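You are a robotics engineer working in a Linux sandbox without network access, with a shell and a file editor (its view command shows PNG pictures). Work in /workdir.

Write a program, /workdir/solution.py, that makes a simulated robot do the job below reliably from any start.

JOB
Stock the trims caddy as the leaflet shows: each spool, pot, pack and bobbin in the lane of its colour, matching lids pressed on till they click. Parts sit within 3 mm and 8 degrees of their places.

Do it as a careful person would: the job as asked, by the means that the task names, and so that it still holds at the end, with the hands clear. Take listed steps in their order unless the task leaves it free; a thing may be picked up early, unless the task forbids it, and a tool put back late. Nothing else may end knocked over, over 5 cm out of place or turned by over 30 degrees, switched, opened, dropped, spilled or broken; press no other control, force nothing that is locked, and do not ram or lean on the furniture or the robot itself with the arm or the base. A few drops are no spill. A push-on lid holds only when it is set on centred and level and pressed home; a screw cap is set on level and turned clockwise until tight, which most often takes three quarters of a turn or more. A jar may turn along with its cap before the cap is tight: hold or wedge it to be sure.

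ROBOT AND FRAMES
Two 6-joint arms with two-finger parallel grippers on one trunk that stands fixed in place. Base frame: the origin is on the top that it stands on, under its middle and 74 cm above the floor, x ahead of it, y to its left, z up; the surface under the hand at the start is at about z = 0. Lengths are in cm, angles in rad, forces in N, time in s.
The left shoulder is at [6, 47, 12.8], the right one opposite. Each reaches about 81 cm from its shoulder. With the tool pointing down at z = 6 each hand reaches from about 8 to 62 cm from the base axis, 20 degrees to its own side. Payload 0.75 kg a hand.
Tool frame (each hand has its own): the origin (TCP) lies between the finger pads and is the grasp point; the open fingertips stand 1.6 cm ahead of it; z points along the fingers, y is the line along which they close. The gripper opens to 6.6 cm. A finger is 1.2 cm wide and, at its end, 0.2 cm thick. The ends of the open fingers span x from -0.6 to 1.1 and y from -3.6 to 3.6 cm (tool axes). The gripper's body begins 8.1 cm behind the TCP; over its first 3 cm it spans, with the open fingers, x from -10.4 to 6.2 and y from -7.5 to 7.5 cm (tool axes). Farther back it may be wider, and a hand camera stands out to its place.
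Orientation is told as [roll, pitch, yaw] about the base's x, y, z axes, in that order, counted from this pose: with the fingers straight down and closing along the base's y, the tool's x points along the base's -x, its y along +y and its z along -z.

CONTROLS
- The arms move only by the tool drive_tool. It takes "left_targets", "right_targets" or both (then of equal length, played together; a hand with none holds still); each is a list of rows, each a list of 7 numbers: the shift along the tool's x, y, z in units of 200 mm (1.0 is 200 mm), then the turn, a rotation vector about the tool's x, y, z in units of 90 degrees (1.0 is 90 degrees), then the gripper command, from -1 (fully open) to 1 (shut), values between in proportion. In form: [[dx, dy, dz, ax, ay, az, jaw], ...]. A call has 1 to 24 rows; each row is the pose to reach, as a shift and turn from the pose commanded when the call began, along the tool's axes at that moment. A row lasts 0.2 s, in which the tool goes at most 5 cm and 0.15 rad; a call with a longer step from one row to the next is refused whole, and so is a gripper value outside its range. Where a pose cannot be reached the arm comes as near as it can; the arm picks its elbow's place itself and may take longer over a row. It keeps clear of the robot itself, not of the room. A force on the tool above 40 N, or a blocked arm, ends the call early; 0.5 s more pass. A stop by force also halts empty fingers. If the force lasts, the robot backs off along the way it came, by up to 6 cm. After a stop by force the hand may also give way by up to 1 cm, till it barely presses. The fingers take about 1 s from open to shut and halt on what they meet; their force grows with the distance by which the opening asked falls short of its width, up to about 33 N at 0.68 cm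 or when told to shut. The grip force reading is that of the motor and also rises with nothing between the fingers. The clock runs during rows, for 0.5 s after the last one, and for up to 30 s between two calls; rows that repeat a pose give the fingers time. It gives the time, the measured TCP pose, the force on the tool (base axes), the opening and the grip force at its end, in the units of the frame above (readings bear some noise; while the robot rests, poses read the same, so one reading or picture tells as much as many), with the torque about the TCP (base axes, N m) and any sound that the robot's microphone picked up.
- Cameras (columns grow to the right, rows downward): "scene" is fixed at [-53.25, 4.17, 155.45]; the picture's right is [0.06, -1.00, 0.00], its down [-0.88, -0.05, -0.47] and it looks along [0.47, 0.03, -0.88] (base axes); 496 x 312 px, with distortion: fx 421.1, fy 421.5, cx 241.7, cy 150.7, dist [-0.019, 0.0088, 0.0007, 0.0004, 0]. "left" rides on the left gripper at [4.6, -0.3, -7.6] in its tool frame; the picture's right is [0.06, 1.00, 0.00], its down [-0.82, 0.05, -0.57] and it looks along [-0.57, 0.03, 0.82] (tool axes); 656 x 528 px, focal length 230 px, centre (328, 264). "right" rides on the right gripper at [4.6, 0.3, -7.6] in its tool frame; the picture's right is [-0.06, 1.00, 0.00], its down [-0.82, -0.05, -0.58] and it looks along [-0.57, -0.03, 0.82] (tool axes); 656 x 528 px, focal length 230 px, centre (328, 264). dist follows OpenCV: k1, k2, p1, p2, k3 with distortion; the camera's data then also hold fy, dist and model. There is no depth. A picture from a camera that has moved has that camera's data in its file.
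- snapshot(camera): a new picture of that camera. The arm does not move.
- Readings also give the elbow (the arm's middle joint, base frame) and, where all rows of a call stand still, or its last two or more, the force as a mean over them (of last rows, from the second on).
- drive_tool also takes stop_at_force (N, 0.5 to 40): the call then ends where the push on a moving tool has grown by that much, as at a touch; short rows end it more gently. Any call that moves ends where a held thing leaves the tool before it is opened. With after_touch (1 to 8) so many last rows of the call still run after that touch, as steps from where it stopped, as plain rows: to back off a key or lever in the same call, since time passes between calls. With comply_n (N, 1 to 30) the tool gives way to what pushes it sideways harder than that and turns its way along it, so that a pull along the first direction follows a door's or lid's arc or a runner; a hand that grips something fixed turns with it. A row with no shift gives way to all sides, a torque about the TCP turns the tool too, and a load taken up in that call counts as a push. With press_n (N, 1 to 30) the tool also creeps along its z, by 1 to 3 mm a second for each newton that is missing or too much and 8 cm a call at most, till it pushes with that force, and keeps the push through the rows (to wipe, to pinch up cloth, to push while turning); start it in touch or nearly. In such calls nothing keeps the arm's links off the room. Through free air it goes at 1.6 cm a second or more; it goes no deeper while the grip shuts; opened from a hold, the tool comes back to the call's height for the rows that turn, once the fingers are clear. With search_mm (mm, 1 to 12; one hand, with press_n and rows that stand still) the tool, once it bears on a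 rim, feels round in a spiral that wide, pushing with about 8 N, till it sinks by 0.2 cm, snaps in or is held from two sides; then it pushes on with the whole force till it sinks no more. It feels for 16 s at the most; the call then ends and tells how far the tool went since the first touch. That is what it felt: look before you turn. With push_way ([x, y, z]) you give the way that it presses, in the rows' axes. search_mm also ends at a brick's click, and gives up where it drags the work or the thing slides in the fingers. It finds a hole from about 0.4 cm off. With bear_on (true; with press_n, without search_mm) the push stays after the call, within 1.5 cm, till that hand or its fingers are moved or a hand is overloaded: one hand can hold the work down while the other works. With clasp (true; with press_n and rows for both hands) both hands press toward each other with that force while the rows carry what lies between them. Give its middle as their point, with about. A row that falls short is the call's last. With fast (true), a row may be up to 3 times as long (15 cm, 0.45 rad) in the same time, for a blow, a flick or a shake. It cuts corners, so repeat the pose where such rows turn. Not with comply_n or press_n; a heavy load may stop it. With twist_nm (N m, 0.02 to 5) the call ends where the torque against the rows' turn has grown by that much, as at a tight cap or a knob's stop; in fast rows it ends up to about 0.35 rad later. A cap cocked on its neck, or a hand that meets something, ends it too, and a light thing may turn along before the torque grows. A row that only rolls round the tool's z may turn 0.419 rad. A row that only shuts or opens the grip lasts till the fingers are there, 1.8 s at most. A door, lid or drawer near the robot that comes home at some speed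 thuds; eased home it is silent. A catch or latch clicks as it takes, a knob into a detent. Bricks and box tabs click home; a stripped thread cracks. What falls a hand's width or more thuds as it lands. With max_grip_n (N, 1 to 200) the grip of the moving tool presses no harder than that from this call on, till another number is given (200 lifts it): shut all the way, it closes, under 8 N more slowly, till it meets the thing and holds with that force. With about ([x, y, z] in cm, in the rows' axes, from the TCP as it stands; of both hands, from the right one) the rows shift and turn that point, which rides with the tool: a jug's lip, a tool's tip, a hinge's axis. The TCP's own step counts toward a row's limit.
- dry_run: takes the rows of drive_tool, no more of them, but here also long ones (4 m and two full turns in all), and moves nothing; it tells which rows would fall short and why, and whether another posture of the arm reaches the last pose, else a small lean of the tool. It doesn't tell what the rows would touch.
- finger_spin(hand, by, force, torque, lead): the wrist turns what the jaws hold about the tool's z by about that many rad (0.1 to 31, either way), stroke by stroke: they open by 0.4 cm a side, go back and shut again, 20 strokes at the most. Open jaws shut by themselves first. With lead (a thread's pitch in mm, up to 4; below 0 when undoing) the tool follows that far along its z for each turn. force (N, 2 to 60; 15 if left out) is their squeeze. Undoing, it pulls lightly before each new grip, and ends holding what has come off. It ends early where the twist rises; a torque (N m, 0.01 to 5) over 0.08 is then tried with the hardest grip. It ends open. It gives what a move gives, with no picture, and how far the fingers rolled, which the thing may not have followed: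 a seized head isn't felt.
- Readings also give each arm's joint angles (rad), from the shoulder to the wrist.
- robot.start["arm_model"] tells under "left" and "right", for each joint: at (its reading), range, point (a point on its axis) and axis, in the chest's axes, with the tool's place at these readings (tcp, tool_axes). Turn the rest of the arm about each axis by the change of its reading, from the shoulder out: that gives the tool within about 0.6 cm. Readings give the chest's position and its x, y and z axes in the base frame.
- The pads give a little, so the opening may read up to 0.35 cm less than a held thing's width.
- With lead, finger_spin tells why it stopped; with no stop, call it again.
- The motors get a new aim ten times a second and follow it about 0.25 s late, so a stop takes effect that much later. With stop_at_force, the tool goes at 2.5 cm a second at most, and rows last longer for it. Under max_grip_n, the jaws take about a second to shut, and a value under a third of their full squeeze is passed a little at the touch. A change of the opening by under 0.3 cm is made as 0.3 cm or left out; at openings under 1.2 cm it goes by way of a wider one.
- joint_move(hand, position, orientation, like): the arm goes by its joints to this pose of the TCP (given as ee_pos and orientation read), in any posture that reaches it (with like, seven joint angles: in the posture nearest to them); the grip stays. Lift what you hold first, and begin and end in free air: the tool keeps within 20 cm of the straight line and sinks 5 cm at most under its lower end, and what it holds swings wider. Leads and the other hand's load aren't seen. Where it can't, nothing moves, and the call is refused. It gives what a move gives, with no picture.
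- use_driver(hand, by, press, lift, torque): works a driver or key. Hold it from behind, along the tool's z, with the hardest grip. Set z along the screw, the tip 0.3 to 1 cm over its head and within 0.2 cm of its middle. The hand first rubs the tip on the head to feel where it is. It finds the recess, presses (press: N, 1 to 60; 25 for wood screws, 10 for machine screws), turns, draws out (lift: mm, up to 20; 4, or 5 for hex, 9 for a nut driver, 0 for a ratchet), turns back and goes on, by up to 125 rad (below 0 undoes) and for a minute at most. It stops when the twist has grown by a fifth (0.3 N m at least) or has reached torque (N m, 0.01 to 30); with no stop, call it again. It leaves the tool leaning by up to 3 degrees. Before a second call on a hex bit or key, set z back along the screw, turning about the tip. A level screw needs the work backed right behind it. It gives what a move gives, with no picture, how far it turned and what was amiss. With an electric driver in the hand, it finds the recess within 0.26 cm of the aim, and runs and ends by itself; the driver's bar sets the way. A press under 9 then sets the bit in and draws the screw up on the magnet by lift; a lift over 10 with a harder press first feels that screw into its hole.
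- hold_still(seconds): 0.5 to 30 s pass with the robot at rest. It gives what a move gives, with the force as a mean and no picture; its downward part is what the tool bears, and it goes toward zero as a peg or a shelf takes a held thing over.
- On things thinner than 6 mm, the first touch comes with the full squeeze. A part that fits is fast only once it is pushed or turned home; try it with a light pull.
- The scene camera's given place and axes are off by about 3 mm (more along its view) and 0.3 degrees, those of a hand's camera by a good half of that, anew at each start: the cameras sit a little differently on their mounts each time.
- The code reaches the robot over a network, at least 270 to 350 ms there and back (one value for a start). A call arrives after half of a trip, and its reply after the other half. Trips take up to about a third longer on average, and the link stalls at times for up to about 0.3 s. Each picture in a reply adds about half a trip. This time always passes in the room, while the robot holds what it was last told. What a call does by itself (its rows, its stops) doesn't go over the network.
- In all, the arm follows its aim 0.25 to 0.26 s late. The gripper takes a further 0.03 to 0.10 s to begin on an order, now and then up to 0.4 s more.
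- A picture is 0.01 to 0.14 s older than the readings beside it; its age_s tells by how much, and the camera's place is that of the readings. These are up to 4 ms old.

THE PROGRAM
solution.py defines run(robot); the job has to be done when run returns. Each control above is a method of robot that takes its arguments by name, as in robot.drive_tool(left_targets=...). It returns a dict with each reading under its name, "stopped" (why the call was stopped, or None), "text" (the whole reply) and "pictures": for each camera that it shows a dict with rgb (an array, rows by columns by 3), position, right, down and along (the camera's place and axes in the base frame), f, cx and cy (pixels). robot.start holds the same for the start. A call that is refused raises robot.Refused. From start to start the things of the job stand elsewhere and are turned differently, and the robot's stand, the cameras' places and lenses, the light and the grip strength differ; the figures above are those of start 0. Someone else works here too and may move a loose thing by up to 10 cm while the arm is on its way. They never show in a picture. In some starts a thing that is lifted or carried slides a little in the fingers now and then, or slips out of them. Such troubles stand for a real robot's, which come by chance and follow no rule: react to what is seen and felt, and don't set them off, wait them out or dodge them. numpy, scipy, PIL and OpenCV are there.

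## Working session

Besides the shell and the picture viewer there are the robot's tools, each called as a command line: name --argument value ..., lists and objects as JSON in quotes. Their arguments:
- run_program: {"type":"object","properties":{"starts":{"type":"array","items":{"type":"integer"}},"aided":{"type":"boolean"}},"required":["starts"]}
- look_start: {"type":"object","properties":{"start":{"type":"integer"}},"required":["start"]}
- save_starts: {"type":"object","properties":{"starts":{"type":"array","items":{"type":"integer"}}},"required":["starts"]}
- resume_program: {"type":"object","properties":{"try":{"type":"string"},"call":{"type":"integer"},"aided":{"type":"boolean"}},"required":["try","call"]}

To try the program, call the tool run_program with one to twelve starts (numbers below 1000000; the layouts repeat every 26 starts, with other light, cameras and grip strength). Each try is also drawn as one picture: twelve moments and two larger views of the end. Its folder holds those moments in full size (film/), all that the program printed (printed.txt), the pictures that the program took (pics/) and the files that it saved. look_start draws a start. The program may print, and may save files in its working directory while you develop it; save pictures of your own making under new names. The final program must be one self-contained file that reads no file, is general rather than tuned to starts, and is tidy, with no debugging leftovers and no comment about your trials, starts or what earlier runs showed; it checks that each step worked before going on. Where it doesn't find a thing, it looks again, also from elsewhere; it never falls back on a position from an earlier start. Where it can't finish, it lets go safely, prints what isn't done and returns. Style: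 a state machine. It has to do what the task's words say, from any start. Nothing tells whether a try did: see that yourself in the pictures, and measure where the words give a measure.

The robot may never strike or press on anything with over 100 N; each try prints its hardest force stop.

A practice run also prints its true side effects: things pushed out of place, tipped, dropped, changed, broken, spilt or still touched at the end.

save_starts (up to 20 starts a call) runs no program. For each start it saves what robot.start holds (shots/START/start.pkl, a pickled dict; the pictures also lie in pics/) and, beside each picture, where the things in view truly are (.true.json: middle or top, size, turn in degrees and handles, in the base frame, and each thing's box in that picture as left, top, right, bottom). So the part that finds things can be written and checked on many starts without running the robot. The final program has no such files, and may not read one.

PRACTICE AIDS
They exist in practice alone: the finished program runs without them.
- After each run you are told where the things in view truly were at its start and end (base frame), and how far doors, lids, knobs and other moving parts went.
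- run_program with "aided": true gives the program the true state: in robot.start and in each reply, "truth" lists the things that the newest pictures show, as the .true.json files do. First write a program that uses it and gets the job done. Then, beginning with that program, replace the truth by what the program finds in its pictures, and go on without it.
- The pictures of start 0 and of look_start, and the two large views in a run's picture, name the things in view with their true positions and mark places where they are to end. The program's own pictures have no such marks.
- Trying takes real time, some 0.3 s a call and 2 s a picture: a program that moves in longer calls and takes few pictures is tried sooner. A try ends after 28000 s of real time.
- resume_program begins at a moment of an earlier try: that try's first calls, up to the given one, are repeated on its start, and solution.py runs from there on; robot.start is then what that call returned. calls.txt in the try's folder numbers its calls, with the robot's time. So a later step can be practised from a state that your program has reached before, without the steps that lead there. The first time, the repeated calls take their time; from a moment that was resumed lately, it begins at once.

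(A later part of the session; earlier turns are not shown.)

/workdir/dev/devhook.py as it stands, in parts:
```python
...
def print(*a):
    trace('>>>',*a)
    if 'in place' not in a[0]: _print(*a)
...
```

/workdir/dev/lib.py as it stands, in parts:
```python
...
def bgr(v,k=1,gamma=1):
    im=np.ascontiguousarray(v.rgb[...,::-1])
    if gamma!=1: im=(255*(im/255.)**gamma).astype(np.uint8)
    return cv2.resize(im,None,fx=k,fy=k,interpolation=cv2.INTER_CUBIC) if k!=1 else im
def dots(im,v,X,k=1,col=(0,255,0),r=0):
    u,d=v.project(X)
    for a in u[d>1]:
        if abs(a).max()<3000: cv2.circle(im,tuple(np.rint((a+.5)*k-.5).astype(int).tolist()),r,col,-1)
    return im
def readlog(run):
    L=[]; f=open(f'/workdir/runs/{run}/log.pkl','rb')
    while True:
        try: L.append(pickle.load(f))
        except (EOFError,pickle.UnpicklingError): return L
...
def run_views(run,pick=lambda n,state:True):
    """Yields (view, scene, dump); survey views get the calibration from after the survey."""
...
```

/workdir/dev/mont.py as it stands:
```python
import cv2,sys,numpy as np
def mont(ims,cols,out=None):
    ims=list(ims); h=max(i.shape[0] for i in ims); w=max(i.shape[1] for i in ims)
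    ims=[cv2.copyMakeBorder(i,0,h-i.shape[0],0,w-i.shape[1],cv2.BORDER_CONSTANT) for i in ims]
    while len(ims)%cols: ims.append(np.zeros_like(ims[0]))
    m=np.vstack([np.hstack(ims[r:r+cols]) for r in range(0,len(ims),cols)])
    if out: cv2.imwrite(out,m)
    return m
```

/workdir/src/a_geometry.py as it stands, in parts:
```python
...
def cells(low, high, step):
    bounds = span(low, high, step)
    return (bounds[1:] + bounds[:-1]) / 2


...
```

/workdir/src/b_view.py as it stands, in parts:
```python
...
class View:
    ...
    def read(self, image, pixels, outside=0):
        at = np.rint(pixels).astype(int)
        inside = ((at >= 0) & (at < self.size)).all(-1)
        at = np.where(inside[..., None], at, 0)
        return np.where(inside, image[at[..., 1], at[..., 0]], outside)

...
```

```bash
cd /workdir; cat src/h_planning.py src/i_survey.py; cat dev/devhook.py dev/lib.py dev/tr.sh dev/x5.py
```

```text
# ---------------------------------------------------------------- planning grasps and paths

JOINT_LIMITS = np.array([[-2.9, -0.75, 0.25, -2.9, 0.2, -2.9], [2.9, 1.15, 2.8, 2.9, 2.12, 2.9]])
# A finger's sections: z, least and greatest x, least and greatest distance outside the pad.
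FINGER_SECTIONS = np.array([[-8.1, -2.3, 2.8, 0.2, 2.7], [-5.5, -2.4, 3.1, 0.4, 2.7], [-4.0, -2.15, 2.4, 0.5, 2.5],
                            [-3.0, -1.8, 1.9, 0.4, 2.2], [-1.0, -1.11, 1.33, 0.25, 1.41], [1.67, -0.18, 0.77, 0, 0.3]])
GRIP_HEIGHTS = {"bobbin": (0.1,), "pot": (0.4,), "lid": (0.1,), "pack": (1.0, 0.0, -1.0), "spool": (1.7, 0.5)}
STANDOFF, TRANSFER = 7.5, 6.0


def hand_model():
    """Points all over the shut hand, the way each goes as it opens, and how far each should keep from things."""
    finger = []
    for z in (1.67, 1.1, 0.5, -0.2, -1, -2, -3, -4, -5.5, -7):
        near, far, inner, outer = (np.interp(z, FINGER_SECTIONS[:, 0], column) for column in FINGER_SECTIONS[:, 1:].T)
        finger.append(grid(np.linspace(near, far, 3), [inner, outer], [z]))
    finger = np.vstack(finger)
    body = np.vstack([grid(span(low[0], high[0], 2.3), span(low[1], high[1], 2.3), [low[2], high[2]])
                      for low, high in HAND_BOXES])
    points = np.vstack([finger, finger * (1, -1, 1), body])
    ways = np.repeat([0.5, -0.5, 0], [len(finger), len(finger), len(body)])[:, None] * (0, 1, 0)
    return points, ways, 0.12 + 0.08 * (FINGER_TIP - points[:, 2])


HAND_POINTS, HAND_WAYS, HAND_MARGINS = hand_model()


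def room(points, margins, bodies, cap):
    """For the table and each body near, the least spare distance of each set of points, up to cap."""
    spare = [np.minimum((points[..., 2] - margins).min(1), cap)]
    reach = cap + margins.max()
    lows, highs = points.min(0) - reach, points.max(0) + reach
    for body in bodies:
        skin = body.skin()
        near = ((lows < skin.max(0)) & (highs > skin.min(0))).all(1)
        if near.any():
            spare.append(np.minimum((body.distance(points[:, near]) - margins[near]).min(1), cap))
    return spare


def limb_room(arm, q, bodies, cap):
    bend, elbow, wrist = arm.joint_points(q)
    points = np.stack([bend] + [elbow + share * (wrist - elbow) for share in np.linspace(0, 1, 6)], 1)
    return room(points, np.r_[6.5, [4.5] * 6], bodies, cap)


def clearances(arm, q, openings, bodies, cap, load=None):
    """The room that the hand, the arm and the points of a load have at each set of joint angles."""
    tools = arm.calibration.pose(q)
    hand = carry(tools, HAND_POINTS + np.reshape(openings, (-1, 1, 1)) * HAND_WAYS)
    spare = room(hand, HAND_MARGINS, bodies, cap) + limb_room(arm, q, bodies, cap)
    if load is not None:
        spare += room(carry(tools, load), np.zeros(len(load)), bodies, cap)
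    return np.array(spare)


def strain(q):
    """How ill a posture suits fine work; infinite where the joints cannot go."""
    _, lift, elbow, roll, bend, twist = np.moveaxis(q, -1, 0)
    excesses = [(0.75 - elbow) / 0.3, (-0.2 - lift) / 0.25, (0.7 - bend) / 0.3, (bend - 1.85) / 0.2, abs(roll) / 1.5,
                abs(twist) / 2.2]
    inside = ((q > JOINT_LIMITS[0]) & (q < JOINT_LIMITS[1])).all(-1)
    return np.where(inside, sum(np.maximum(excess, 0) ** 2 for excess in excesses), np.inf)


@dataclass
class Grips:
    """Ways to hold a part: the tool's pose in the part's frame, the width held and how little each is liked."""

    poses: np.ndarray
    widths: np.ndarray
    costs: np.ndarray

    @classmethod
    def of(cls, kind):
        rows = []
        leans = np.radians([10, 20, 30, 38, 45, 52, 60, 70, 80, 90, 120, 135])
        for axis, height, lean, depth in product((1, 0) if kind == "pack" else (1,), GRIP_HEIGHTS[kind],
                                                 np.r_[0, leans, -leans], (1.3, 0.75)):
            steep = abs(lean) > 0.6
            if steep or depth > 1:
                R = aim((1 - axis) * np.pi / 2, lean)
                cost = 0.5 * (axis == 0) + 0.7 * (GRIP_HEIGHTS[kind][0] - height) + 1.5 * (steep and depth > 1)
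                rows.append((frame(R, height * UP - R @ (FINGER_MIDDLE, 0, depth)), 2 * SHAPES[kind].half[axis], cost))
        return cls(*map(np.array, zip(*rows)))

    def single(self, index):
        return Grips(self.poses[[index]], self.widths[[index]], self.costs[[index]])

    def openings(self):
        return np.minimum(self.widths + 1.4, OPEN)


def symmetries(kind):
    """The turns that leave a part looking the same."""
    turns = turn(2, np.arange(2) * np.pi if kind == "pack" else np.arange(24) * np.pi / 12)
    return frame(np.vstack([turns, OVER @ turns]) if kind in ("bobbin", "spool") else turns)


def reach_for(scene, arm, part, pose, grips, seating=False, shunned=()):
    """For each grip, the cost of the best tool pose at which it holds the part so posed, and the part's turn for it."""
    turned = pose @ symmetries(part.kind)
    tools = turned[None] @ grips.poses[:, None]
    leans = np.pi - slant(tools)
    costs = np.where(leans < 1.3, (leans / 0.8) ** 2, np.inf)
    if seating:
        costs += (leans / 0.5) ** 2 + (np.maximum(leans - 0.5, 0) / 0.12) ** 2
    for failed in shunned:
        costs += 3 * np.exp(-(step_between(failed, tools) ** 2 / np.repeat([9, 0.2], 3)).sum(-1))
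    live = np.nonzero(np.isfinite(costs))
    T = tools[live]
    joints = arm.calibration.joints(np.array([T, T @ shift(z=-STANDOFF), shift(z=STANDOFF) @ T]))
    unbroken = np.ptp(joints, axis=0).max(-1) < 1.0
    costs[live] += np.where(unbroken, strain(joints[0]) + 0.2 * (strain(joints[1]) + strain(joints[2])), np.inf)
    joints, live = joints[:, np.isfinite(costs[live])], np.nonzero(np.isfinite(costs))
    if joints.size:
        bodies = scene.obstacles(arm, part)
        spare = np.vstack([clearances(arm, joints[0], grips.openings()[live[0]], bodies, 0.7)]
                          + [np.array(limb_room(arm, q, bodies, 1.7)) - 1 for q in joints[1:]])
        crowding = 2 * ramp(spare, 0.7, 0) ** 2 + 30 * np.maximum(-spare, 0)
        costs[live] += np.where(spare.min(0) > -0.35, crowding.sum(0), np.inf)
    return costs.min(1), turned[costs.argmin(1)]


def free_spots(scene, part, near, count):
    """Clear, level places to set a part down, close to the given points and spread apart."""
    spots = grid(span(12, 48, 2), span(-48, 48, 2), [0.0])
    floors = scene.floor(spots[:, None] + circle(0, 0, 0, 4.2, 12)[:, :3])
    spots[:, 2] = floors[:, 0]
    bodies = scene.obstacles(scene.arms[0], part)
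    spare = np.min([body.distance(spots + 1.0 * UP) for body in bodies if body.shape is not BOARD], 0)
    costs = sum(np.linalg.norm(spots - point, axis=1) for point in near) - 2 * np.minimum(spare, 10)
    costs[(np.ptp(floors, axis=1) > 0) | (spare < 5.5)] = np.inf
    chosen = []
    while len(chosen) < count and np.isfinite(costs).any():
        chosen.append(spots[costs.argmin()])
        costs[np.linalg.norm(spots - chosen[-1], axis=1) < 9] = np.inf
    return chosen


def resting_poses(scene, part, spots, upright):
    turns = attitudes(part.kind, 4)[0 if upright else 1]
    if part.kind == "pack" and not upright:
        turns = np.vstack([turns, turn(2, np.pi) @ turns])
    return [scene.rest(part.shape, frame(R, spot)) for spot in spots for R in turns]


@dataclass
class Move:
    """Which arm takes a part, with which grip from which side, and where it sets it down (None for its seat)."""

    arm: Arm
    grip: Grips
    side: np.ndarray
    rest: np.ndarray
    cost: float

    def tool(self, pose):
        return pose @ self.side @ self.grip.poses[0]


def plan_move(scene, part):
    """The first move on the cheapest way to a part's seat, by way of rests on the table where that helps."""
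    grips, seat = Grips.of(part.kind), scene.caddy.pose @ part.seat

    def options(pose, **details):
        return [reach_for(scene, arm, part, pose, grips, **details) for arm in scene.arms]

    poses = [part.pose, seat]
    stops = [options(part.pose, shunned=part.failed_grasps), options(seat, seating=True)]
    spots = free_spots(scene, part, [part.pose[:3, 3], seat[:3, 3]], 9)
    levels = [], resting_poses(scene, part, spots, True), resting_poses(scene, part, spots[:4], False)
    for moves, rests in enumerate(levels, 1):
        poses += rests
        stops += [options(pose) for pose in rests]
        table = np.array([[costs for costs, _ in stop] for stop in stops])
        links = table[:, None] + table[None] + grips.costs + TRANSFER
        onward = np.where(np.arange(len(stops)) == 1, 0, np.inf)
        for _ in range(moves):
            totals = links[0] + onward[:, None, None]
            onward = np.minimum(onward, (links.min((2, 3)) + onward).min(1))
        totals[0] = np.inf
        if totals.min() < (moves + 1) * (TRANSFER + 2):
            break
    if not np.isfinite(totals.min()):
        return None
    stop, arm, grip = np.unravel_index(totals.argmin(), totals.shape)
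    return Move(scene.arms[arm], grips.single(grip), invert(part.pose) @ stops[0][arm][1][grip],
                None if stop == 1 else poses[stop], table[stop, arm, grip])


def any_rest(scene, arm, part, grip):
    """The best pose at which a part can be set down from the grip that it is held in; upright if possible."""
    spots = free_spots(scene, part, [arm.pose[:3, 3]], 8)
    for upright in (True, False):
        options = [reach_for(scene, arm, part, pose, grip) for pose in resting_poses(scene, part, spots, upright)]
        costs, turned = min(options, key=lambda option: option[0][0], default=([np.inf], None))
        if np.isfinite(costs[0]):
            return turned[0]
    raise Setback("there is nowhere to set it down")


def plan_path(scene, arm, goal, load=None):
    """Legs of joint angles that take the tool up as far as is needed, across and down to the goal."""
    bodies, start, end = scene.obstacles(arm), arm.pose, arm.calibration.joints(goal)
    if not np.isfinite(strain(end)):
        raise Setback("a pose is out of reach")

    def rise(pose, q, height):
        """Joint angles straight up from a pose, as far toward a height as the arm can go."""
        steps = arm.calibration.joints(frame(p=span(0, max(height - pose[2, 3], 0), 1.5)[1:, None] * UP) @ pose)
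        path = np.vstack([q, steps])
        good = np.isfinite(strain(steps)) & (abs(np.diff(path, axis=0)).max(1) < 0.25)
        return path[:1 + np.cumprod(good).sum()]

    def between(*corners):
        return np.vstack([np.linspace(a, b, int(abs(b - a).max() / 0.025) + 2) for a, b in zip(corners, corners[1:])])

    best, lowest = (-np.inf, None), min(start[2, 3], goal[2, 3])
    for tucked, height in product((False, True), lowest + np.array([0, 2, 4, 7, 10, 14, 19])):
        up, down = rise(start, arm.q, height), rise(goal, end, height)[::-1]
        tuck = [np.r_[q[0], 0, 1.3, q[3:]] for q in (up[-1], down[0]) if tucked]
        legs = up, between(up[-1], *tuck, down[0]), down
        ends = clearances(arm, np.array([arm.q, end]), arm.gap, bodies, 1.3, load).min(0)
        spare = [clearances(arm, leg, arm.gap, bodies, 1.3, load).min() for leg in legs]
        slack = min(spare[0] - min(ends[0], 0.4) + 0.15, spare[1] - 1.2, spare[2] - min(ends[1], 0.4) + 0.15)
        best = max(best, (slack, [up[1:], np.array(tuck + [down[0]]), down[1:]]), key=lambda pair: pair[0])
        if slack >= 0:
            break
    if best[0] < -1.0:
        raise Setback("there is no clear path")
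    return best[1]


def travel(scene, arm, goal, load=None):
    if arm.adrift:
        arm.anchor()
    for leg in plan_path(scene, arm, goal, load):
        if len(leg):
            arm.follow(leg - arm.sag)


def vantages(scene, arm, point, count, away):
    """Tool poses from which the camera looks at a point from well apart sides."""
    turns = aim(*grid(np.arange(12) * np.pi / 6, [0.1, 0.35, 0.6], np.arange(4) * np.pi / 2).T)
    tools = frame(turns, point - turns @ (4.0, 0, away - 7.6))
    q = arm.calibration.joints(tools)
    costs = strain(q) + 0.3 * abs(q - arm.q).max(1)
    tools, q, costs = (values[costs < 7] for values in (tools, q, costs))
    if len(q):
        costs[clearances(arm, q, OPEN, scene.obstacles(arm), 2).min(0) < 1.5] = np.inf
    sides, chosen = unit((tools @ arm.mount)[:, :3, 3] - point), []
    while len(chosen) < count and np.isfinite(costs).any():
        best = costs.argmin()
        chosen.append(tools[best])
        costs = costs + 8 * ramp(np.linalg.norm(sides - sides[best], axis=1), 0.7, 0)
    return chosen


# ---------------------------------------------------------------- surveying the table

# Views are listed for the left arm as x, y, z, yaw and lean, and mirrored for the right one.
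PARKED = (33, 42, 21, 0, 0)
OVERVIEW = (31, 10, 21, 0, 0)
ROUND_CADDY = ((2, 4, 15, -1.3, 0.17), (-6, 2, 14, -0.44, 0.52), (0, 9, 16, 0.44, 0), (0, 6, 12, -1.92, 0.35))
SWEEP = ((19, 14, 20, 0, 0), (17, 24, 15, -0.9, -0.1), (28, 36, 18, 0, 0), (36, 20, 21, 0, 0), (44, 15, 21, 0, 0.26),
         (47, 28, 21, 0, 0.26), (46, 41, 21, 0, 0.2), (34, 42, 18, 1.3, 0), (33, 29, 19, -1.3, 0))
CADDY_XS, CADDY_YS = (10, 48), (-26, 26)


def view_pose(arm, x, y, z, yaw, lean):
    side = np.sign(arm.shoulder[1])
    return frame(aim(yaw * side, lean), (x, y * side, z))


def park(scene, arm):
    if distance(arm.pose, view_pose(arm, *PARKED)) > 3:
        arm.opening = OPEN
        travel(scene, arm, view_pose(arm, *PARKED))


def tour(scene, arm, poses):
    """Views from those of the poses that the arm can get to."""
    park(scene, scene.other(arm))
    arm.opening, views = OPEN, []
    for pose in poses:
        try:
            travel(scene, arm, pose)
            views.append(scene.look(arm))
        except Setback:
            continue
    return views


def search_caddy(view, mask):
    """A caddy found afresh in a view and its fit, if it shows there."""
    caddy = Caddy()
    fit = caddy.sight(view, mask, caddy.search([view], [mask], CADDY_XS, CADDY_YS), 1.2)
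    caddy.pose = caddy.lay(*fit.pose[:2, 3], heading(fit.pose))
    return (caddy, fit) if fit.support > 0.38 and fit.count > 150 else None


def first_views(scene, arm, offset):
    """Views of the caddy from several sides and of the arm's half of the table."""
    views = tour(scene, arm, [shift(*offset) @ view_pose(arm, *OVERVIEW)])
    if not views:
        raise Setback("the middle of the table cannot be seen")
    middle = scene.caddy.search(views, [views[0].mask()], CADDY_XS, CADDY_YS)[:2, 3]
    views += tour(scene, arm, [shift(*middle) @ view_pose(arm, *place) for place in ROUND_CADDY]
                  + [shift(*offset) @ view_pose(arm, *place) for place in SWEEP])
    arm.mount = fit_mount(views)
    return views


def caddy_sightings(views):
    """Calibrate an arm on the caddy. If that is moved between two views, it counts as a new landmark."""
    sightings, caddy = [], None
    for index, view in enumerate(views):
        view.locate()
        mask = view.mask()
        fit = caddy and caddy.sight(view, mask, caddy.pose, 0.8 if len(sightings) < 4 else 0.35)
        if not fit or (fit.support < 0.3 and fit.count > 100):
            caddy, fit = search_caddy(view, mask) or (caddy, None)
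        if fit and fit.support > 0.35 and fit.count > 40:
            sightings.append(Sighting.of(view, caddy, fit))
            if index < 5:
                calibrate(sightings)
    if len(sightings) < 3:
        raise Setback("the caddy cannot be made out")
    calibrate(sightings)
    return sightings


def board_sightings(views):
    for view in views:
        view.locate()
    board, masks = Board(), [view.mask() for view in views]
    board.pose = board.search(views, masks, (22, 46), np.sign(views[0].arm.shoulder[1]) * np.array([12, 46]))
    fits = [board.sight(view, mask, board.pose, 0.35) for view, mask in zip(views, masks)]
    return [Sighting.of(view, board, fit) for view, fit in zip(views, fits) if fit.support > 0.3 and fit.count > 40]


def survey(scene, offset):
    """Calibrate both arms and find everything on the table."""
    views, on_caddy, on_boards = [], [], []
    for arm in scene.arms:
        own = first_views(scene, arm, offset)
        on_caddy += caddy_sightings(own)
        on_boards += board_sightings(own[-len(SWEEP):])
        views += own
    for earlier, later in zip(on_caddy, on_caddy[1:]):
        change = step_between(earlier.landmark.pose, later.landmark.pose)
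        if np.linalg.norm(change[:3]) < 2.2 and abs(change[5]) < 0.1:
            later.landmark = earlier.landmark
    calibrate(on_caddy + on_boards)
    for view in views:
        view.locate()
    scene.caddy, scene.boards = on_caddy[-1].landmark, list({sighting.landmark: None for sighting in on_boards})
    scene.cloth = Heap(views)
    scene.leaflet.pose = scene.leaflet.search(views, [view.mask() for view in views], (40, 62), (-18, 18))
    find(scene, views, TABLE_XS, 0.88 * scene.sides())
import pickle,time,os,traceback
np.set_printoptions(suppress=True,linewidth=170,precision=2)
_print=print
TRACE=open('trace.txt','w') if os.path.basename(os.getcwd())[:3].isdigit() else open('/dev/null','w')
def trace(*a): _print(*a,file=TRACE,flush=True)
def print(*a):
    trace('>>>',*a)
    if 'in place' not in a[0]: _print(*a)
class Rec:
    def __init__(s,robot):
        s.robot=robot; s.start=robot.start; s.Refused=robot.Refused; s.last={k:v for k,v in robot.start.items() if k!='pictures'}; s.n=0; s.truth={}; s.npic=0
        s.f=open('log.pkl','wb'); s.put(dict(kind='start',r=robot.start)); globals()['REC']=s; s.see(robot.start)
    def see(s,r):
        for t in r.get('truth') or []: s.truth[t['name']]=dict(t,n=s.n)
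    def put(s,e): pickle.dump(e,s.f); s.f.flush()
    def note(s,**k): s.put(dict(kind='note',n=s.n,**k))
    def save(s): s.f.close()
    def __getattr__(s,name):
        def call(**k):
            r=getattr(s.robot,name)(**k); s.n+=1; s.see(r)
            if name!='snapshot': s.last=r
            e=dict(r); e.pop('text',None)
            if r.get('stopped') or r.get('heard'): trace('   #%d'%s.n,name,r.get('stopped'),r.get('heard'))
            if name=='snapshot': e['pictures']={c:{a:(cv2.imencode('.jpg',b,[cv2.IMWRITE_JPEG_QUALITY,97,cv2.IMWRITE_JPEG_SAMPLING_FACTOR,cv2.IMWRITE_JPEG_SAMPLING_FACTOR_444])[1].tobytes() if a=='rgb' else b) for a,b in p.items()} for c,p in r['pictures'].items()}
            s.put(dict(kind=name,n=s.n,args=k,r=e)); return r
        return call
_NAMES={'bobbin':'%s plastic bobbin','pot':'%s ring pot','lid':'%s pot lid','pack':'%s hook tape pack','spool':'%s trims spool'}
def _true(part):
    t=REC.truth.get(_NAMES[part.kind]%part.colour); c=REC.truth.get('trims caddy')
    if not t or not c: return ''
    e=carry(invert(frame(turn(2,np.radians(c['yaw'])),c['centre'][:2]+[1.8])@part.seat),np.array([t['centre']]))[0]
    return 'true %s %s|%d'%('seat' if np.hypot(*e[:2])<2 else 'at',e.round(1) if np.hypot(*e[:2])<2 else t['centre'],t['tilt'])
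def _dump(job):
    sc=job.scene
    return dict(arms={a.side:(a.calibration.offsets,a.mount,a.table_colour,a.q,a.gap) for a in sc.arms},caddy=sc.caddy.pose,boards=[b.pose for b in sc.boards],leaflet=sc.leaflet.pose,parts=[(p.pose,p.seated) for p in sc.parts],part=job.part and sc.parts.index(job.part),hold=job.hold,place=job.place,arm=job.arm.side)
def _wrap_state(name):
    f=getattr(Job,name)
    def g(self):
        globals()['JOB']=self; REC.note(tag='state',state=name,**_dump(self))
        trace('[%d %.0fs] %s'%(REC.n,REC.last['t'],name),self.part.name if self.part and name in('approach','seek') else '',_true(self.part) if self.part and name in('approach','release','choose','seek') else '')
        try: r=f(self)
        except Setback: raise
        except Exception: trace(traceback.format_exc()); raise
        if name=='survey' and self.scene.cloth: REC.note(tag='cloth',cloth=self.scene.cloth.__dict__)
        return r
    setattr(Job,name,g)
for _n in('wake','survey','choose','seek','approach','grasp','carry','set_down','insert','press','release','find_caddy','inspect','recover','finish'):
    if hasattr(Job,_n): _wrap_state(_n)
def _wrap(name,after,owner=None):
    f=getattr(owner,name) if owner else globals()[name]
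    def g(*a,**k):
        r=f(*a,**k); after(r,*a,**k); return r
    if owner: setattr(owner,name,g)
    else: globals()[name]=g
_mm=np.array([10,10,10,57.3,57.3,57.3])
_wrap('look',lambda v,sc,a:(setattr(v,'n',REC.n),REC.note(tag='view',**_dump(JOB))),Scene)
_wrap('track',lambda f,sc,p,v:trace('   track #%d %.2f/%d'%(v[-1].n,f.support,f.count),(step_between(p.pose,f.pose)*_mm).round(1)))
_wrap('fit_held',lambda f,p,v,h:trace('   held #%d %.2f/%d'%(v.n,f.support,f.count),(step_between(v.tool@h,f.pose)*_mm).round(1),_true(p)))
_wrap('fit_seated',lambda f,sc,p,v,c:trace('   seated? %s #%d %.2f/%d'%(p.name,v.n,f.support,f.count),(step_between(c@p.seat,f.pose)*_mm).round(1),_true(p)))
_wrap('sight',lambda f,l,v,m,P,d:trace('   %s #%d %.2f/%d'%(type(l).__name__,v.n,f.support,f.count),(step_between(P,f.pose)*_mm).round(1)),Landmark)
_wrap('plan_move',lambda m,sc,p:m and trace('   plan',m.arm.side,'cost %.1f lean %.0f'%(m.cost,180-np.degrees(slant(m.tool(p.pose)))),'grip',m.grip.poses[0][:3,3],'%.0f'%(180-np.degrees(slant(m.grip.poses[0]))),'rest',None if m.rest is None else (m.rest[:3,3].round(),round(np.degrees(slant(m.rest))))))
_wrap('identify',lambda r,sc,ps,c,s:r and trace('   found',r[0].name,'%.2f'%r[1].support,r[1].pose[:3,3],'%.0f'%np.degrees(slant(r[1].pose)),_true(r[0])))
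_wrap('fit_mount',lambda m,v:trace('   mount',m[:3,3]))
def _slid(r,a,T,speed=1.5,**k):
    if speed<=.5: trace('      slide #%d z %.2f'%(REC.n,T[2,3]),((a.pose-T)[:3,3]*10).round(1),a.force,'gap',a.gap)
_wrap('slide',_slid,Arm)
_wrap('press',lambda r,a,F,**k:trace('      press',F,k,a.pose[:3,3],a.force),Arm)
import glob,sys,pickle,time,os
sys.path.insert(0,'/workdir/dev')
for _f in sorted(glob.glob('/workdir/src/*.py')): exec(compile(open(_f).read(),_f,'exec'))
from mont import mont
np.set_printoptions(suppress=True,linewidth=170,precision=2)
def ori2R(o): return Rotation.from_euler('xyz',o).as_matrix()@DOWNWARD
class FakeArm:
    def __init__(s,side): s.side=side; s.calibration=Calibration(side); s.mount=None
    def take(s,r,pic):
        T=frame(ori2R(r[s.side+'_orientation']),r[s.side+'_ee_pos']); s.q=arm_joints(SHOULDERS[s.side],T); s.gap=r[s.side+'_finger_gap']
        if s.mount is None:
            U,_,V=np.linalg.svd(np.array([pic['right'],pic['down'],pic['along']]).T); s.mount=invert(T)@frame(U@V,pic['position'])
def load_views(run):
    L=[e for e in pickle.load(open(f'/workdir/runs/{run}/log.pkl','rb')) if 'pic' in e]; arms={s:FakeArm(s) for s in SHOULDERS}; V=[]
    for s in arms:
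        P=[e['pic']['rgb'] for e in L if e['side']==s][:2]
        if P: arms[s].table_colour=table_colour(P)
    for e in L:
        a=arms[e['side']]; a.take(e['r'],e['pic']); v=View(a,e['pic']); v.tag=e['tag']; v.truth=e.get('truth'); V.append(v)
    return arms,V
PAL=np.array([[160,160,160],[0,0,0],[200,100,255],[80,200,80],[0,140,200],[255,0,0]],np.uint8)
def bgr(v,k=1,gamma=1):
    im=np.ascontiguousarray(v.rgb[...,::-1])
    if gamma!=1: im=(255*(im/255.)**gamma).astype(np.uint8)
    return cv2.resize(im,None,fx=k,fy=k,interpolation=cv2.INTER_CUBIC) if k!=1 else im
def dots(im,v,X,k=1,col=(0,255,0),r=0):
    u,d=v.project(X)
    for a in u[d>1]:
        if abs(a).max()<3000: cv2.circle(im,tuple(np.rint((a+.5)*k-.5).astype(int).tolist()),r,col,-1)
    return im
def readlog(run):
    L=[]; f=open(f'/workdir/runs/{run}/log.pkl','rb')
    while True:
        try: L.append(pickle.load(f))
        except (EOFError,pickle.UnpicklingError): return L
def getpic(run,e):
    side=e['args']['camera']; p=dict(e['r']['pictures'][side]); 
    if p['rgb'] is None:
        im=cv2.imread(f"/workdir/runs/{run}/pics/{e['n']:03d}_{side}.png"); p['rgb']=None if im is None else np.ascontiguousarray(im[...,::-1])
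    else: p['rgb']=cv2.imdecode(np.frombuffer(p['rgb'],np.uint8),1)
    return side,p
def noted(run,tags):
    """(note, view) pairs for notes that follow a snapshot"""
    out=[]
    for e in readlog(run):
        if e['kind']=='start' or e['kind']=='drive_tool': last=e['r']
        if e['kind']=='snapshot': snap,at=e,last
        if e['kind']=='note' and e['tag'] in tags:
            side,p=getpic(run,snap)
            if p['rgb'] is None: continue
            a=FakeArm(side); a.mount=e['mount']; a.calibration=Calibration(side,e['cal']); a.table_colour=e['colour']; a.take(at,p); out.append((e,View(a,p)))
    return out
def draw(v,shape,pose,k=4,size=130,gamma=.8):
    im=bgr(v,k,gamma); P,_=shape.outline(carry(invert(pose),v.eye[None])[0]); dots(im,v,carry(pose,P),k,(0,255,0),1 if k>3 else 0)
    c=np.clip(v.project(pose[:3,3])[0],size//2,v.size-size//2).astype(int); return im[(c[1]-size//2)*k:(c[1]+size//2)*k,(c[0]-size//2)*k:(c[0]+size//2)*k]
def commands(run):
    out=[]; C={}
    for e in readlog(run):
        r=e.get('r')
        rd=lambda s: frame(ori2R(r[s+'_orientation']),r[s+'_ee_pos'])
        if e['kind']=='start':
            for s in SHOULDERS: C[s]=rd(s)
        if e['kind']=='joint_move': C[e['args']['hand']]=frame(ori2R(e['args']['orientation']),e['args']['position'])
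        if e['kind']=='drive_tool':
            s='left' if 'left_targets' in e['args'] else 'right'; row=np.array(e['args'][s+'_targets'][-1]); C[s]=C[s]@nudge(np.r_[row[:3]*20,row[3:6]*np.pi/2])
            if r['stopped']: C[s]=rd(s)
            out.append(dict(side=s,n=e['n'],qc=arm_joints(SHOULDERS[s],C[s]),q=arm_joints(SHOULDERS[s],rd(s)),C=C[s],T=rd(s),r=r,args=e['args']))
    return out
NAMES={'bobbin':'%s plastic bobbin','pot':'%s ring pot','lid':'%s pot lid','pack':'%s hook tape pack','spool':'%s trims spool'}
def load_cal(s):
    arms,V=load_views('010_start%d'%s); C=pickle.load(open('/workdir/dev/cal%d.pkl'%s,'rb'))
    for k,a in arms.items(): a.calibration=Calibration(k,C['cal'][k][0]); a.mount=C['cal'][k][1]
    for v in V: v.locate()
    cad=Caddy(); cad.pose=C['cad']; boards=[Board(),Board()]
    for b,p in zip(boards,C['boards']): b.pose=p
    c=C['truth']['trims caddy']; W=cad.pose@invert(frame(turn(2,np.radians(c['yaw'])),c['centre'][:2]+[1.8]))
    T={(k,col):(carry(W,np.array([C['truth'][n%col]['centre']]))[0],C['truth'][n%col]) for k,n in NAMES.items() for col in COLOURS if n%col in C['truth']}
    return arms,V,cad,boards,T
def load_scene(s):
    arms,V,cad,boards,T=load_cal(s); sc=Scene.__new__(Scene); sc.caddy=cad; sc.boards=boards; sc.parts=[Part(k,c) for k in KINDS for c in COLOURS]; sc.arms=[]
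    for side in('right','left'):
        a=Arm.__new__(Arm); a.side=side; a.shoulder=SHOULDERS[side]; a.calibration=arms[side].calibration; a.mount=arms[side].mount; a.opening=OPEN; a.gap=OPEN
        a.q=a.command=a.calibration.joints(frame(aim(0),(32,42*np.sign(a.shoulder[1]),22))); sc.arms.append(a)
    vs=[v for v in V if v.tag!='start']
    for v in vs:
        for b in STAND: v.blank(v.clear,carry(b.pose,b.shape.skin))
    sc.leaflet=Leaflet(); sc.leaflet.pose=sc.leaflet.search(vs,[v.mask() for v in vs],(40,62),(-18,18)); sc.cloth=Heap(vs)
    return sc,vs,T
class Shell: pass
def restore(d,cloth=None):
    """A Scene from a dump."""
    sc=Scene.__new__(Scene); sc.arms=[]
    for side in('right','left'):
        a=Arm.__new__(Arm); a.side=side; a.shoulder=SHOULDERS[side]; o,a.mount,a.table_colour,a.q,a.gap=d['arms'][side]; a.calibration=Calibration(side,o); a.command=a.q; a.opening=OPEN; a.sag=np.zeros(6); sc.arms.append(a)
    sc.parts=[Part(k,c) for k in KINDS for c in COLOURS]
    for p,(P,s) in zip(sc.parts,d['parts']): p.pose,p.seated=P,s
    sc.caddy=Caddy(); sc.caddy.pose=d['caddy']; sc.boards=[]
    for P in d['boards']: b=Board(); b.pose=P; sc.boards.append(b)
    sc.leaflet=Leaflet(); sc.leaflet.pose=d['leaflet']; sc.cloth=None
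    if cloth: sc.cloth=Heap.__new__(Heap); sc.cloth.__dict__.update(cloth)
    return sc
def run_views(run,pick=lambda n,state:True):
    """Yields (view, scene, dump); survey views get the calibration from after the survey."""
    L=readlog(run); after=next((e for e in L if e.get('tag')=='state' and e['state']=='choose'),None); cloth=next((e['cloth'] for e in L if e.get('tag')=='cloth'),None); state=None
    for e in L:
        if e['kind']=='snapshot': snap=e
        if e.get('tag')=='state': state=e['state']
        if e.get('tag')=='view' and pick(e['n'],state):
            d=dict(e,state=state)
            if state=='survey' and after: d.update({k:after[k] for k in('caddy','boards','leaflet','parts')},arms={s:after['arms'][s][:3]+e['arms'][s][3:] for s in SHOULDERS})
            sc=restore(d,cloth); side,p=getpic(run,snap); a=sc.arms[side=='left']; a.picture=lambda:p
            v=sc.look(a); v.n=e['n']; v.truth={t['name']:t for t in snap['r'].get('truth') or []}; v.run=run
            v.part=None if d['part'] is None else sc.parts[d['part']]
            v.load=[Body(v.part.shape,v.tool@d['hold'])] if d['hold'] is not None and v.part and state in('carry','insert','press','set_down','grasp') else []
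            yield v,sc,d
def one_view(run,n): return next(run_views(run,lambda k,s:k==n))
#!/bin/bash
# tr.sh run from to : part of a trace between two patterns
awk "/$2/{f=1} f&&/$3/&&!/$2/{exit} f" /workdir/runs/$1/trace.txt | cut -c1-${4:-140}
_rel=Job.release
def _release(self):
    v=self.scene.look(self.arm); h=fit_held(self.part,v,self.hold); c=self.scene.caddy.sight(v,self.mask(v),self.scene.caddy.pose,.2)
    d=(h.pose-c.pose@self.part.seat)[:3,3]
    trace('   BIAS',self.part.kind,self.arm.side,'tool mm',(v.tool[:3,:3].T@(d*(1,1,0))*10).round(1),'z %.1f'%(d[2]*10),'tilt %.1f'%np.degrees(slant(h.pose)))
    return _rel(self)
Job.release=_release
```

```bash
cd /workdir; cat runs/017_start26/printed.txt | head -40; grep -n "press\|snap\|click\|stopped\|>>>" runs/017_start26/trace.txt | cut -c1-200 | head -70
```

```text
white lid: it does not show in its place
black spool: needs a closer look
black spool: needs a closer look
black spool: needs a closer look
The caddy is stocked.
91:>>> black bobbin: in place
119:>>> pink bobbin: in place
152:>>> white bobbin: in place
179:>>> black pot: in place
206:>>> pink pot: in place
277:>>> white pot: in place
311:[314 598s] press  
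312:      press 18 {} [17.41 12.11  6.35] [-1.  -8.5 18.7]
313:   #316 drive_tool None snap
314:      press 30 {} [17.44 12.31  5.99] [ -2.4 -12.7  28.4]
321:>>> black lid: in place
342:[342 648s] press  
343:      press 18 {} [25.66 11.77  6.35] [-2.1 -7.2 18.4]
344:      press 30 {} [25.71 11.91  6.19] [ -4.8 -17.9  28.2]
345:   #345 drive_tool stopped in row 5 (right hand): the force on the tool passed its limit at 44 N (the readings are from after the stop); the commanded pose is now the measured one snap
346:      press 30 {} [25.7  12.    5.99] [-2.  -4.7  4.4]
353:>>> pink lid: in place
374:[370 696s] press  
375:      press 18 {} [33.78 11.2   6.5 ] [ -4.3 -10.1  19.2]
376:      press 30 {} [34.07 11.55  6.5 ] [ -4.4 -10.4  26.5]
377:      press 30 {} [34.25 11.84  6.57] [-2.2 -8.9 29.4]
378:   #374 drive_tool None snap
385:>>> white lid: it does not show in its place
422:>>> black pack: in place
449:>>> pink pack: in place
477:>>> white pack: in place
504:>>> black spool: in place
531:>>> pink spool: in place
558:>>> white spool: in place
587:>>> black spool: needs a closer look
630:>>> black spool: needs a closer look
675:>>> black spool: needs a closer look
693:>>> The caddy is stocked.
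```

```bash
cd /workdir; ls runs/017_start35 runs/017_start35/film; cat runs/017_start35/printed.txt | head -40; tail -30 runs/017_start35/trace.txt | cut -c1-160
```

```text
runs/017_start35:
calls.txt
film
film.png
log.pkl
pics
printed.txt
solution.py
trace.txt

runs/017_start35/film:
00_0s.png
01_41s.png
02_75s.png
03_112s.png
04_188s.png
05_268s.png
06_338s.png
07_472s.png
08_649s.png
09_802s.png
10_940s.png
11_1064s.png
white pot: the fingers did not close on it
black pack: it does not show in its place
The caddy is stocked.
   Caddy #593 0.62/218 [ 0.5  0.3 -0.2 -0.   0.1  0. ]
   seated? black bobbin #593 0.00/8 [ 0.1 -0.   0.   0.  -0.   0. ] true seat [-0.1 -0.   0. ]|0
   Caddy #596 0.62/286 [-0.  -0.6  0.1  0.1  0.   0.2]
   seated? black bobbin #596 0.56/98 [ 0.4  0.1 -0.6 -0.2  0.  -0. ] true seat [-0.1 -0.   0. ]|0
   Caddy #591 0.63/301 [ 0.9  0.2  0.4 -0.1 -0.1  0.1]
   seated? pink bobbin #591 0.67/74 [ 0.  -0.3  0.1  0.2  0.1 -0. ] true seat [-0.1 -0.1  0. ]|0
   Caddy #591 0.63/301 [ 0.9  0.2  0.4 -0.1 -0.1  0.1]
   seated? white bobbin #591 0.48/99 [-0.3 -0.2 -0.4 -0.1 -0.1  0. ] true seat [-0.1 -0.2  0. ]|0
   Caddy #591 0.63/301 [ 0.9  0.2  0.4 -0.1 -0.1  0.1]
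   seated? black lid #591 0.60/64 [-0.7  0.2  0.  -0.3 -0.4  0. ] true seat [-0.   0.1  0. ]|0
   Caddy #591 0.63/301 [ 0.9  0.2  0.4 -0.1 -0.1  0.1]
   seated? pink lid #591 0.48/151 [-0.1  0.4  0.1 -0.1 -0.1 -0. ] true seat [-0. -0.  0.]|0
   Caddy #591 0.63/301 [ 0.9  0.2  0.4 -0.1 -0.1  0.1]
   seated? white lid #591 0.49/137 [ 0.   0.4  0.2  0.1  0.4 -0. ] true seat [-0.1 -0.1  0. ]|0
   Caddy #591 0.63/301 [ 0.9  0.2  0.4 -0.1 -0.1  0.1]
   seated? black pack #591 0.00/0 [0. 0. 0. 0. 0. 0.] true seat [-0.1  0.1  0. ]|0
   Caddy #593 0.62/218 [ 0.5  0.3 -0.2 -0.   0.1  0. ]
   seated? black pack #593 0.73/114 [-0.1 -0.   0.1 -0.6 -0.   0.1] true seat [-0.1  0.1  0. ]|0
   Caddy #591 0.63/301 [ 0.9  0.2  0.4 -0.1 -0.1  0.1]
   seated? pink pack #591 0.70/114 [ 0.5  0.1  0.2 -1.2  0.2  0.8] true seat [-0. -0.  0.]|0
   Caddy #591 0.63/301 [ 0.9  0.2  0.4 -0.1 -0.1  0.1]
   seated? white pack #591 0.83/107 [ 0.2 -0.3  0.4 -0.7 -0.   0.6] true seat [-0.  -0.2  0. ]|0
   Caddy #591 0.63/301 [ 0.9  0.2  0.4 -0.1 -0.1  0.1]
   seated? black spool #591 0.68/149 [-0.7  0.4 -0.9 -0.1 -0.1  0. ] true seat [-0.   0.1  0. ]|180
   Caddy #591 0.63/301 [ 0.9  0.2  0.4 -0.1 -0.1  0.1]
   seated? pink spool #591 0.72/146 [ 0.3  0.3 -0.   0.1 -0.1 -0. ] true seat [0.1 0.  0. ]|0
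   Caddy #591 0.63/301 [ 0.9  0.2  0.4 -0.1 -0.1  0.1]
   seated? white spool #591 0.79/154 [-0.4  0.3 -0.2  0.6  0.   0. ] true seat [-0.  -0.1  0. ]|0
[598 1059s] finish  
>>> The caddy is stocked.
```

View /workdir/runs/017_start35/film.png

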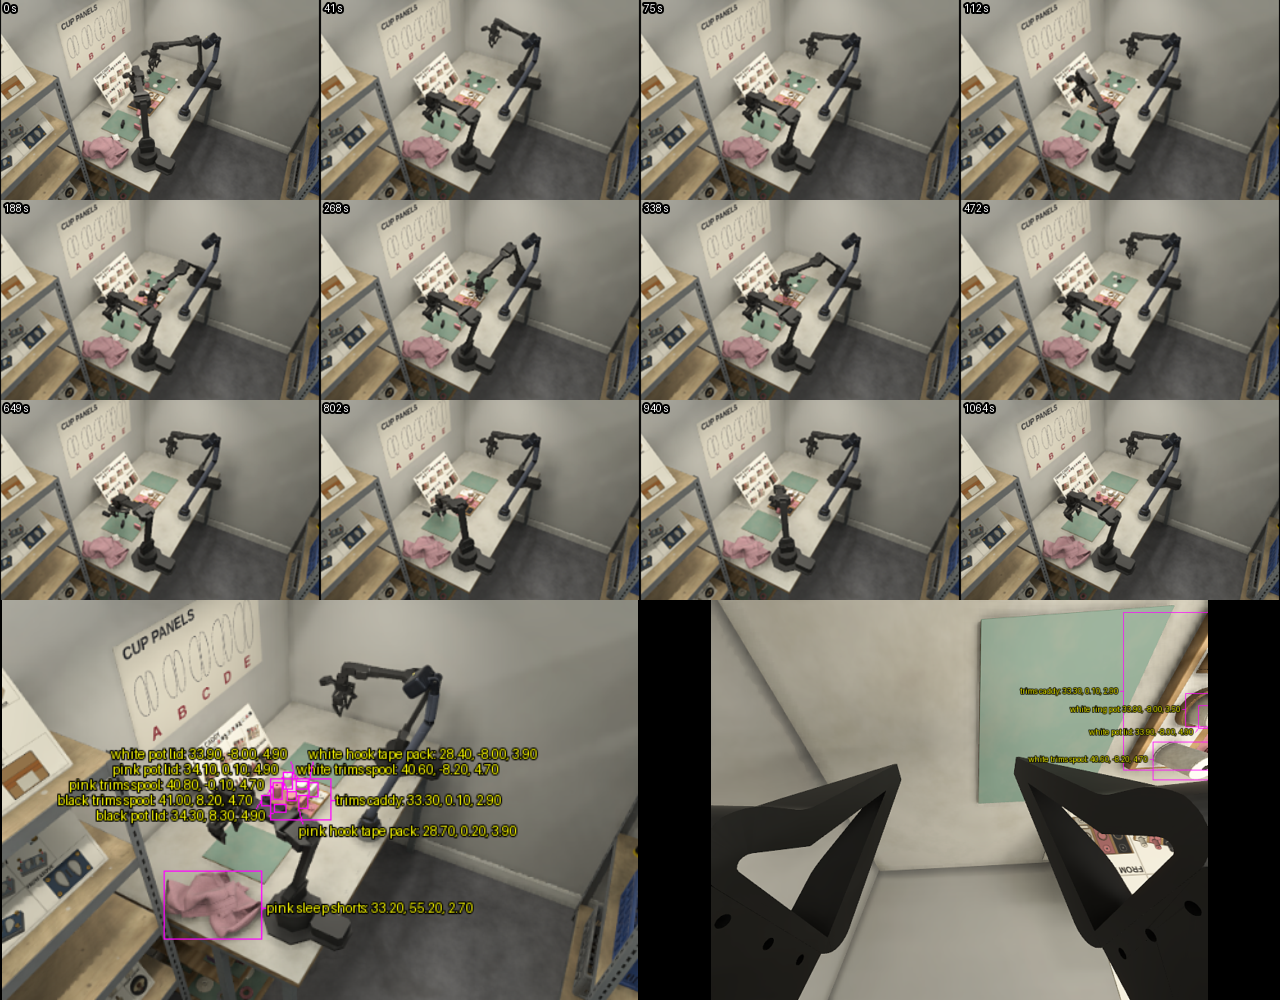

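```bash
cd /workdir; tail -8 runs/017_start35/calls.txt | cut -c1-250
```

```text
592 1046.5 s drive_tool
593 1046.8 s snapshot
594 1052.7 s drive_tool
595 1054.9 s drive_tool
596 1055.2 s snapshot
597 1059.4 s drive_tool
598 1059.7 s snapshot
599 1064.3 s drive_tool
```

```bash
cd /workdir; cat > /tmp/a.py <<'E'
exec(open('/workdir/dev/lib.py').read())
L=readlog('017_start35')
for e in L:
    r=e.get('r')
    if r and r.get('truth'):
        for t in r['truth']:
            if 'shorts' in t['name'] and (e.get('n',0)<60 or e['n']>560): print(e.get('n'),t)
E
python /tmp/a.py | cut -c1-300 | sed -n '1,2p;$p'; python - <<'E'
import cv2
im=cv2.imread('/workdir/runs/017_start35/film/11_1064s.png'); print(im.shape)
im0=cv2.imread('/workdir/runs/017_start35/film/00_0s.png')
import numpy as np
h,w=im.shape[:2]
cv2.imwrite('/workdir/v/a.png',cv2.resize(np.hstack([im0[h//2:,w//5:w*3//5],im[h//2:,w//5:w*3//5]]),None,fx=2.4,fy=2.4,interpolation=cv2.INTER_CUBIC))
E
```

```text
5 {'name': 'pink sleep shorts', 'centre': [33.9, 56.0, 3.2], 'corners': [[21.4, 64.9, 1.7], [18.7, 49.2, 4.3], [43.3, 50.3, 1.5], [45.9, 65.9, 1.0]], 'top_z': 9.5, 'own_corners': [[37.9, 60.8, 0.1], [26.9, 58.9, 0.1], [25.2, 61.1, 2.6], [38.2, 65.1, 0.5]], 'lies_open': 0.19, 'neck': [25.4, 56.8, 4.5
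6 {'name': 'pink sleep shorts', 'centre': [33.9, 56.0, 3.2], 'corners': [[21.4, 64.9, 1.7], [18.7, 49.2, 4.3], [43.3, 50.3, 1.5], [45.9, 65.9, 1.0]], 'top_z': 9.5, 'own_corners': [[37.9, 60.8, 0.1], [26.9, 58.9, 0.1], [25.2, 61.1, 2.6], [38.2, 65.1, 0.5]], 'lies_open': 0.19, 'neck': [25.4, 56.8, 4.5
599 {'name': 'pink sleep shorts', 'centre': [33.2, 55.2, 2.7], 'corners': [[21.6, 65.2, 1.5], [17.4, 49.3, 2.8], [43.1, 49.6, 1.7], [45.7, 65.6, 0.9]], 'top_z': 8.4, 'own_corners': [[37.8, 60.6, 0.1], [26.9, 58.8, 0.1], [25.2, 60.5, 2.7], [38.0, 65.0, 0.7]], 'lies_open': 0.21, 'neck': [24.0, 56.1, 3
(400, 640, 3)
```

View /workdir/v/a.png

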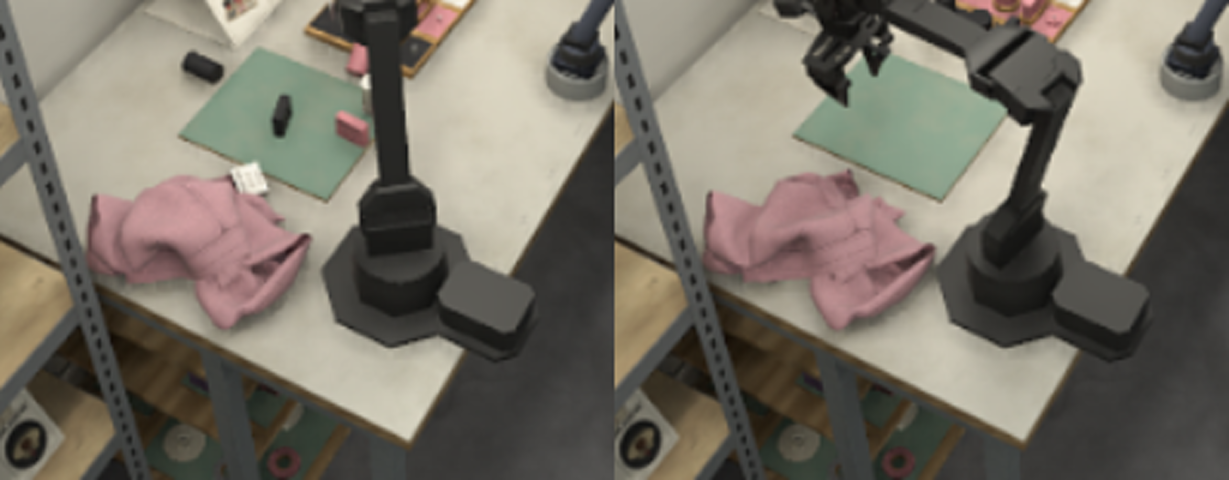

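```bash
cd /workdir; cat > /tmp/a.py <<'E'
exec(open('/workdir/dev/lib.py').read())
L=readlog('017_start35'); last=None; st=None
for e in L:
    r=e.get('r')
    if e.get('tag')=='state': st=(e['state'],e['part'])
    if r and r.get('truth'):
        for t in r['truth']:
            if 'shorts' in t['name']:
                k=(t['centre'],t['corners'][1],t['top_z'])
                if k!=last: print(e.get('n'),st,k)
                last=k
E
python /tmp/a.py | cut -c1-200 | head -50; grep -n "white pack" runs/017_start35/trace.txt | head -20 | cut -c1-150
```

```text
5 ('wake', None) ([33.9, 56.0, 3.2], [18.7, 49.2, 4.3], 9.5)
427 ('approach', 11) ([33.8, 56.1, 3.2], [18.7, 49.2, 4.3], 9.5)
428 ('approach', 11) ([33.5, 55.7, 2.9], [17.7, 49.5, 3.8], 9.5)
430 ('grasp', 11) ([33.3, 55.5, 2.6], [16.9, 49.8, 3.5], 8.8)
431 ('grasp', 11) ([33.1, 55.2, 2.5], [16.9, 49.8, 3.5], 8.6)
432 ('grasp', 11) ([33.1, 55.2, 2.5], [17.4, 49.3, 2.7], 8.6)
434 ('grasp', 11) ([33.1, 55.0, 2.5], [17.3, 49.3, 2.8], 8.5)
435 ('grasp', 11) ([33.2, 55.2, 2.7], [17.4, 49.3, 2.8], 8.4)
64:   found white pack 0.77 [33.07 43.87  1.54] 83 true at [33.6, 43.5, 1.4]|84
481:[425 749s] approach white pack true at [33.6, 43.5, 1.4]|84
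497:[445 789s] approach white pack true at [40.4, 25.7, 2.9]|0
530:   seated? white pack #478 0.77/114 [ 0.2 -0.2  0.1 -0.6  0.7  0.6] true seat [-0.  -0.2  0. ]|0
531:>>> white pack: in place
667:   seated? white pack #591 0.83/107 [ 0.2 -0.3  0.4 -0.7 -0.   0.6] true seat [-0.  -0.2  0. ]|0
```

```bash
cd /workdir; sed -n 481,497p runs/017_start35/trace.txt | cut -c1-170; cat > /tmp/a.py <<'E'
exec(open('/workdir/dev/lib.py').read())
ims=[]
for v,sc,d in run_views('017_start35',lambda n,s:425<=n<=440):
    im=bgr(v,1); dots(im,v,sc.cloth.cells[sc.cloth.cells[:,2]<=1],1,(0,255,255),1); ims.append(im); print(v.n)
    print(sc.cloth.cells.max(0),sc.cloth.cells.min(0))
cv2.imwrite('/workdir/v/a.png',np.vstack([np.hstack(ims[:2]),np.hstack(ims[2:4])]))
E
python /tmp/a.py
```

```text
[425 749s] approach white pack true at [33.6, 43.5, 1.4]|84
   plan left cost 3.2 lean 32 grip [-0.   -0.85  2.03] 52 rest (array([40., 26.,  3.]), 0)
   Caddy #427 0.00/0 [0. 0. 0. 0. 0. 0.]
   track #427 0.77/161 [-0.3 -1.   0.1  1.5  0.5 -0.4]
   track #429 0.73/322 [ 0.3 -0.4 -0.4  0.6  0.9 -0. ]
[429 760s] grasp  
      slide #431 z 2.39 [1.6 2.3 2.2] [ 1.6  2.9 10.8] gap 6.57
      slide #432 z 2.39 [1.4 2.2 1.7] [ 3.9  4.4 17. ] gap 6.57
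      slide #433 z 2.39 [0.9 1.3 1.5] [ 2.9  3.8 20.1] gap 6.57
   held #437 0.71/90 [  0.2  -0.7  -1.7 -10.2  -4.2   3.1] true at [32.8, 42.7, 6.4]|96
[437 772s] carry  
   held #440 0.79/80 [ 0.5  1.5 -0.4  0.8 -0.2  0.1] true at [40.0, 25.8, 6.8]|1
   Caddy #440 0.48/219 [0.6 0.6 0.2 0.1 0.3 0. ]
[440 780s] set_down  
      slide #442 z 4.97 [ 0.3 -0.4  1.5] [0.1 0.4 5. ] gap 5.07
[445 789s] choose  true at [40.4, 25.7, 2.9]|0
[445 789s] approach white pack true at [40.4, 25.7, 2.9]|0
425
[49. 80.  4.] [18. 46.  0.]
427
[49. 80.  4.] [18. 46.  0.]
429
[49. 80.  4.] [18. 46.  0.]
437
[49. 80.  4.] [18. 46.  0.]
440
[49. 80.  4.] [18. 46.  0.]
```

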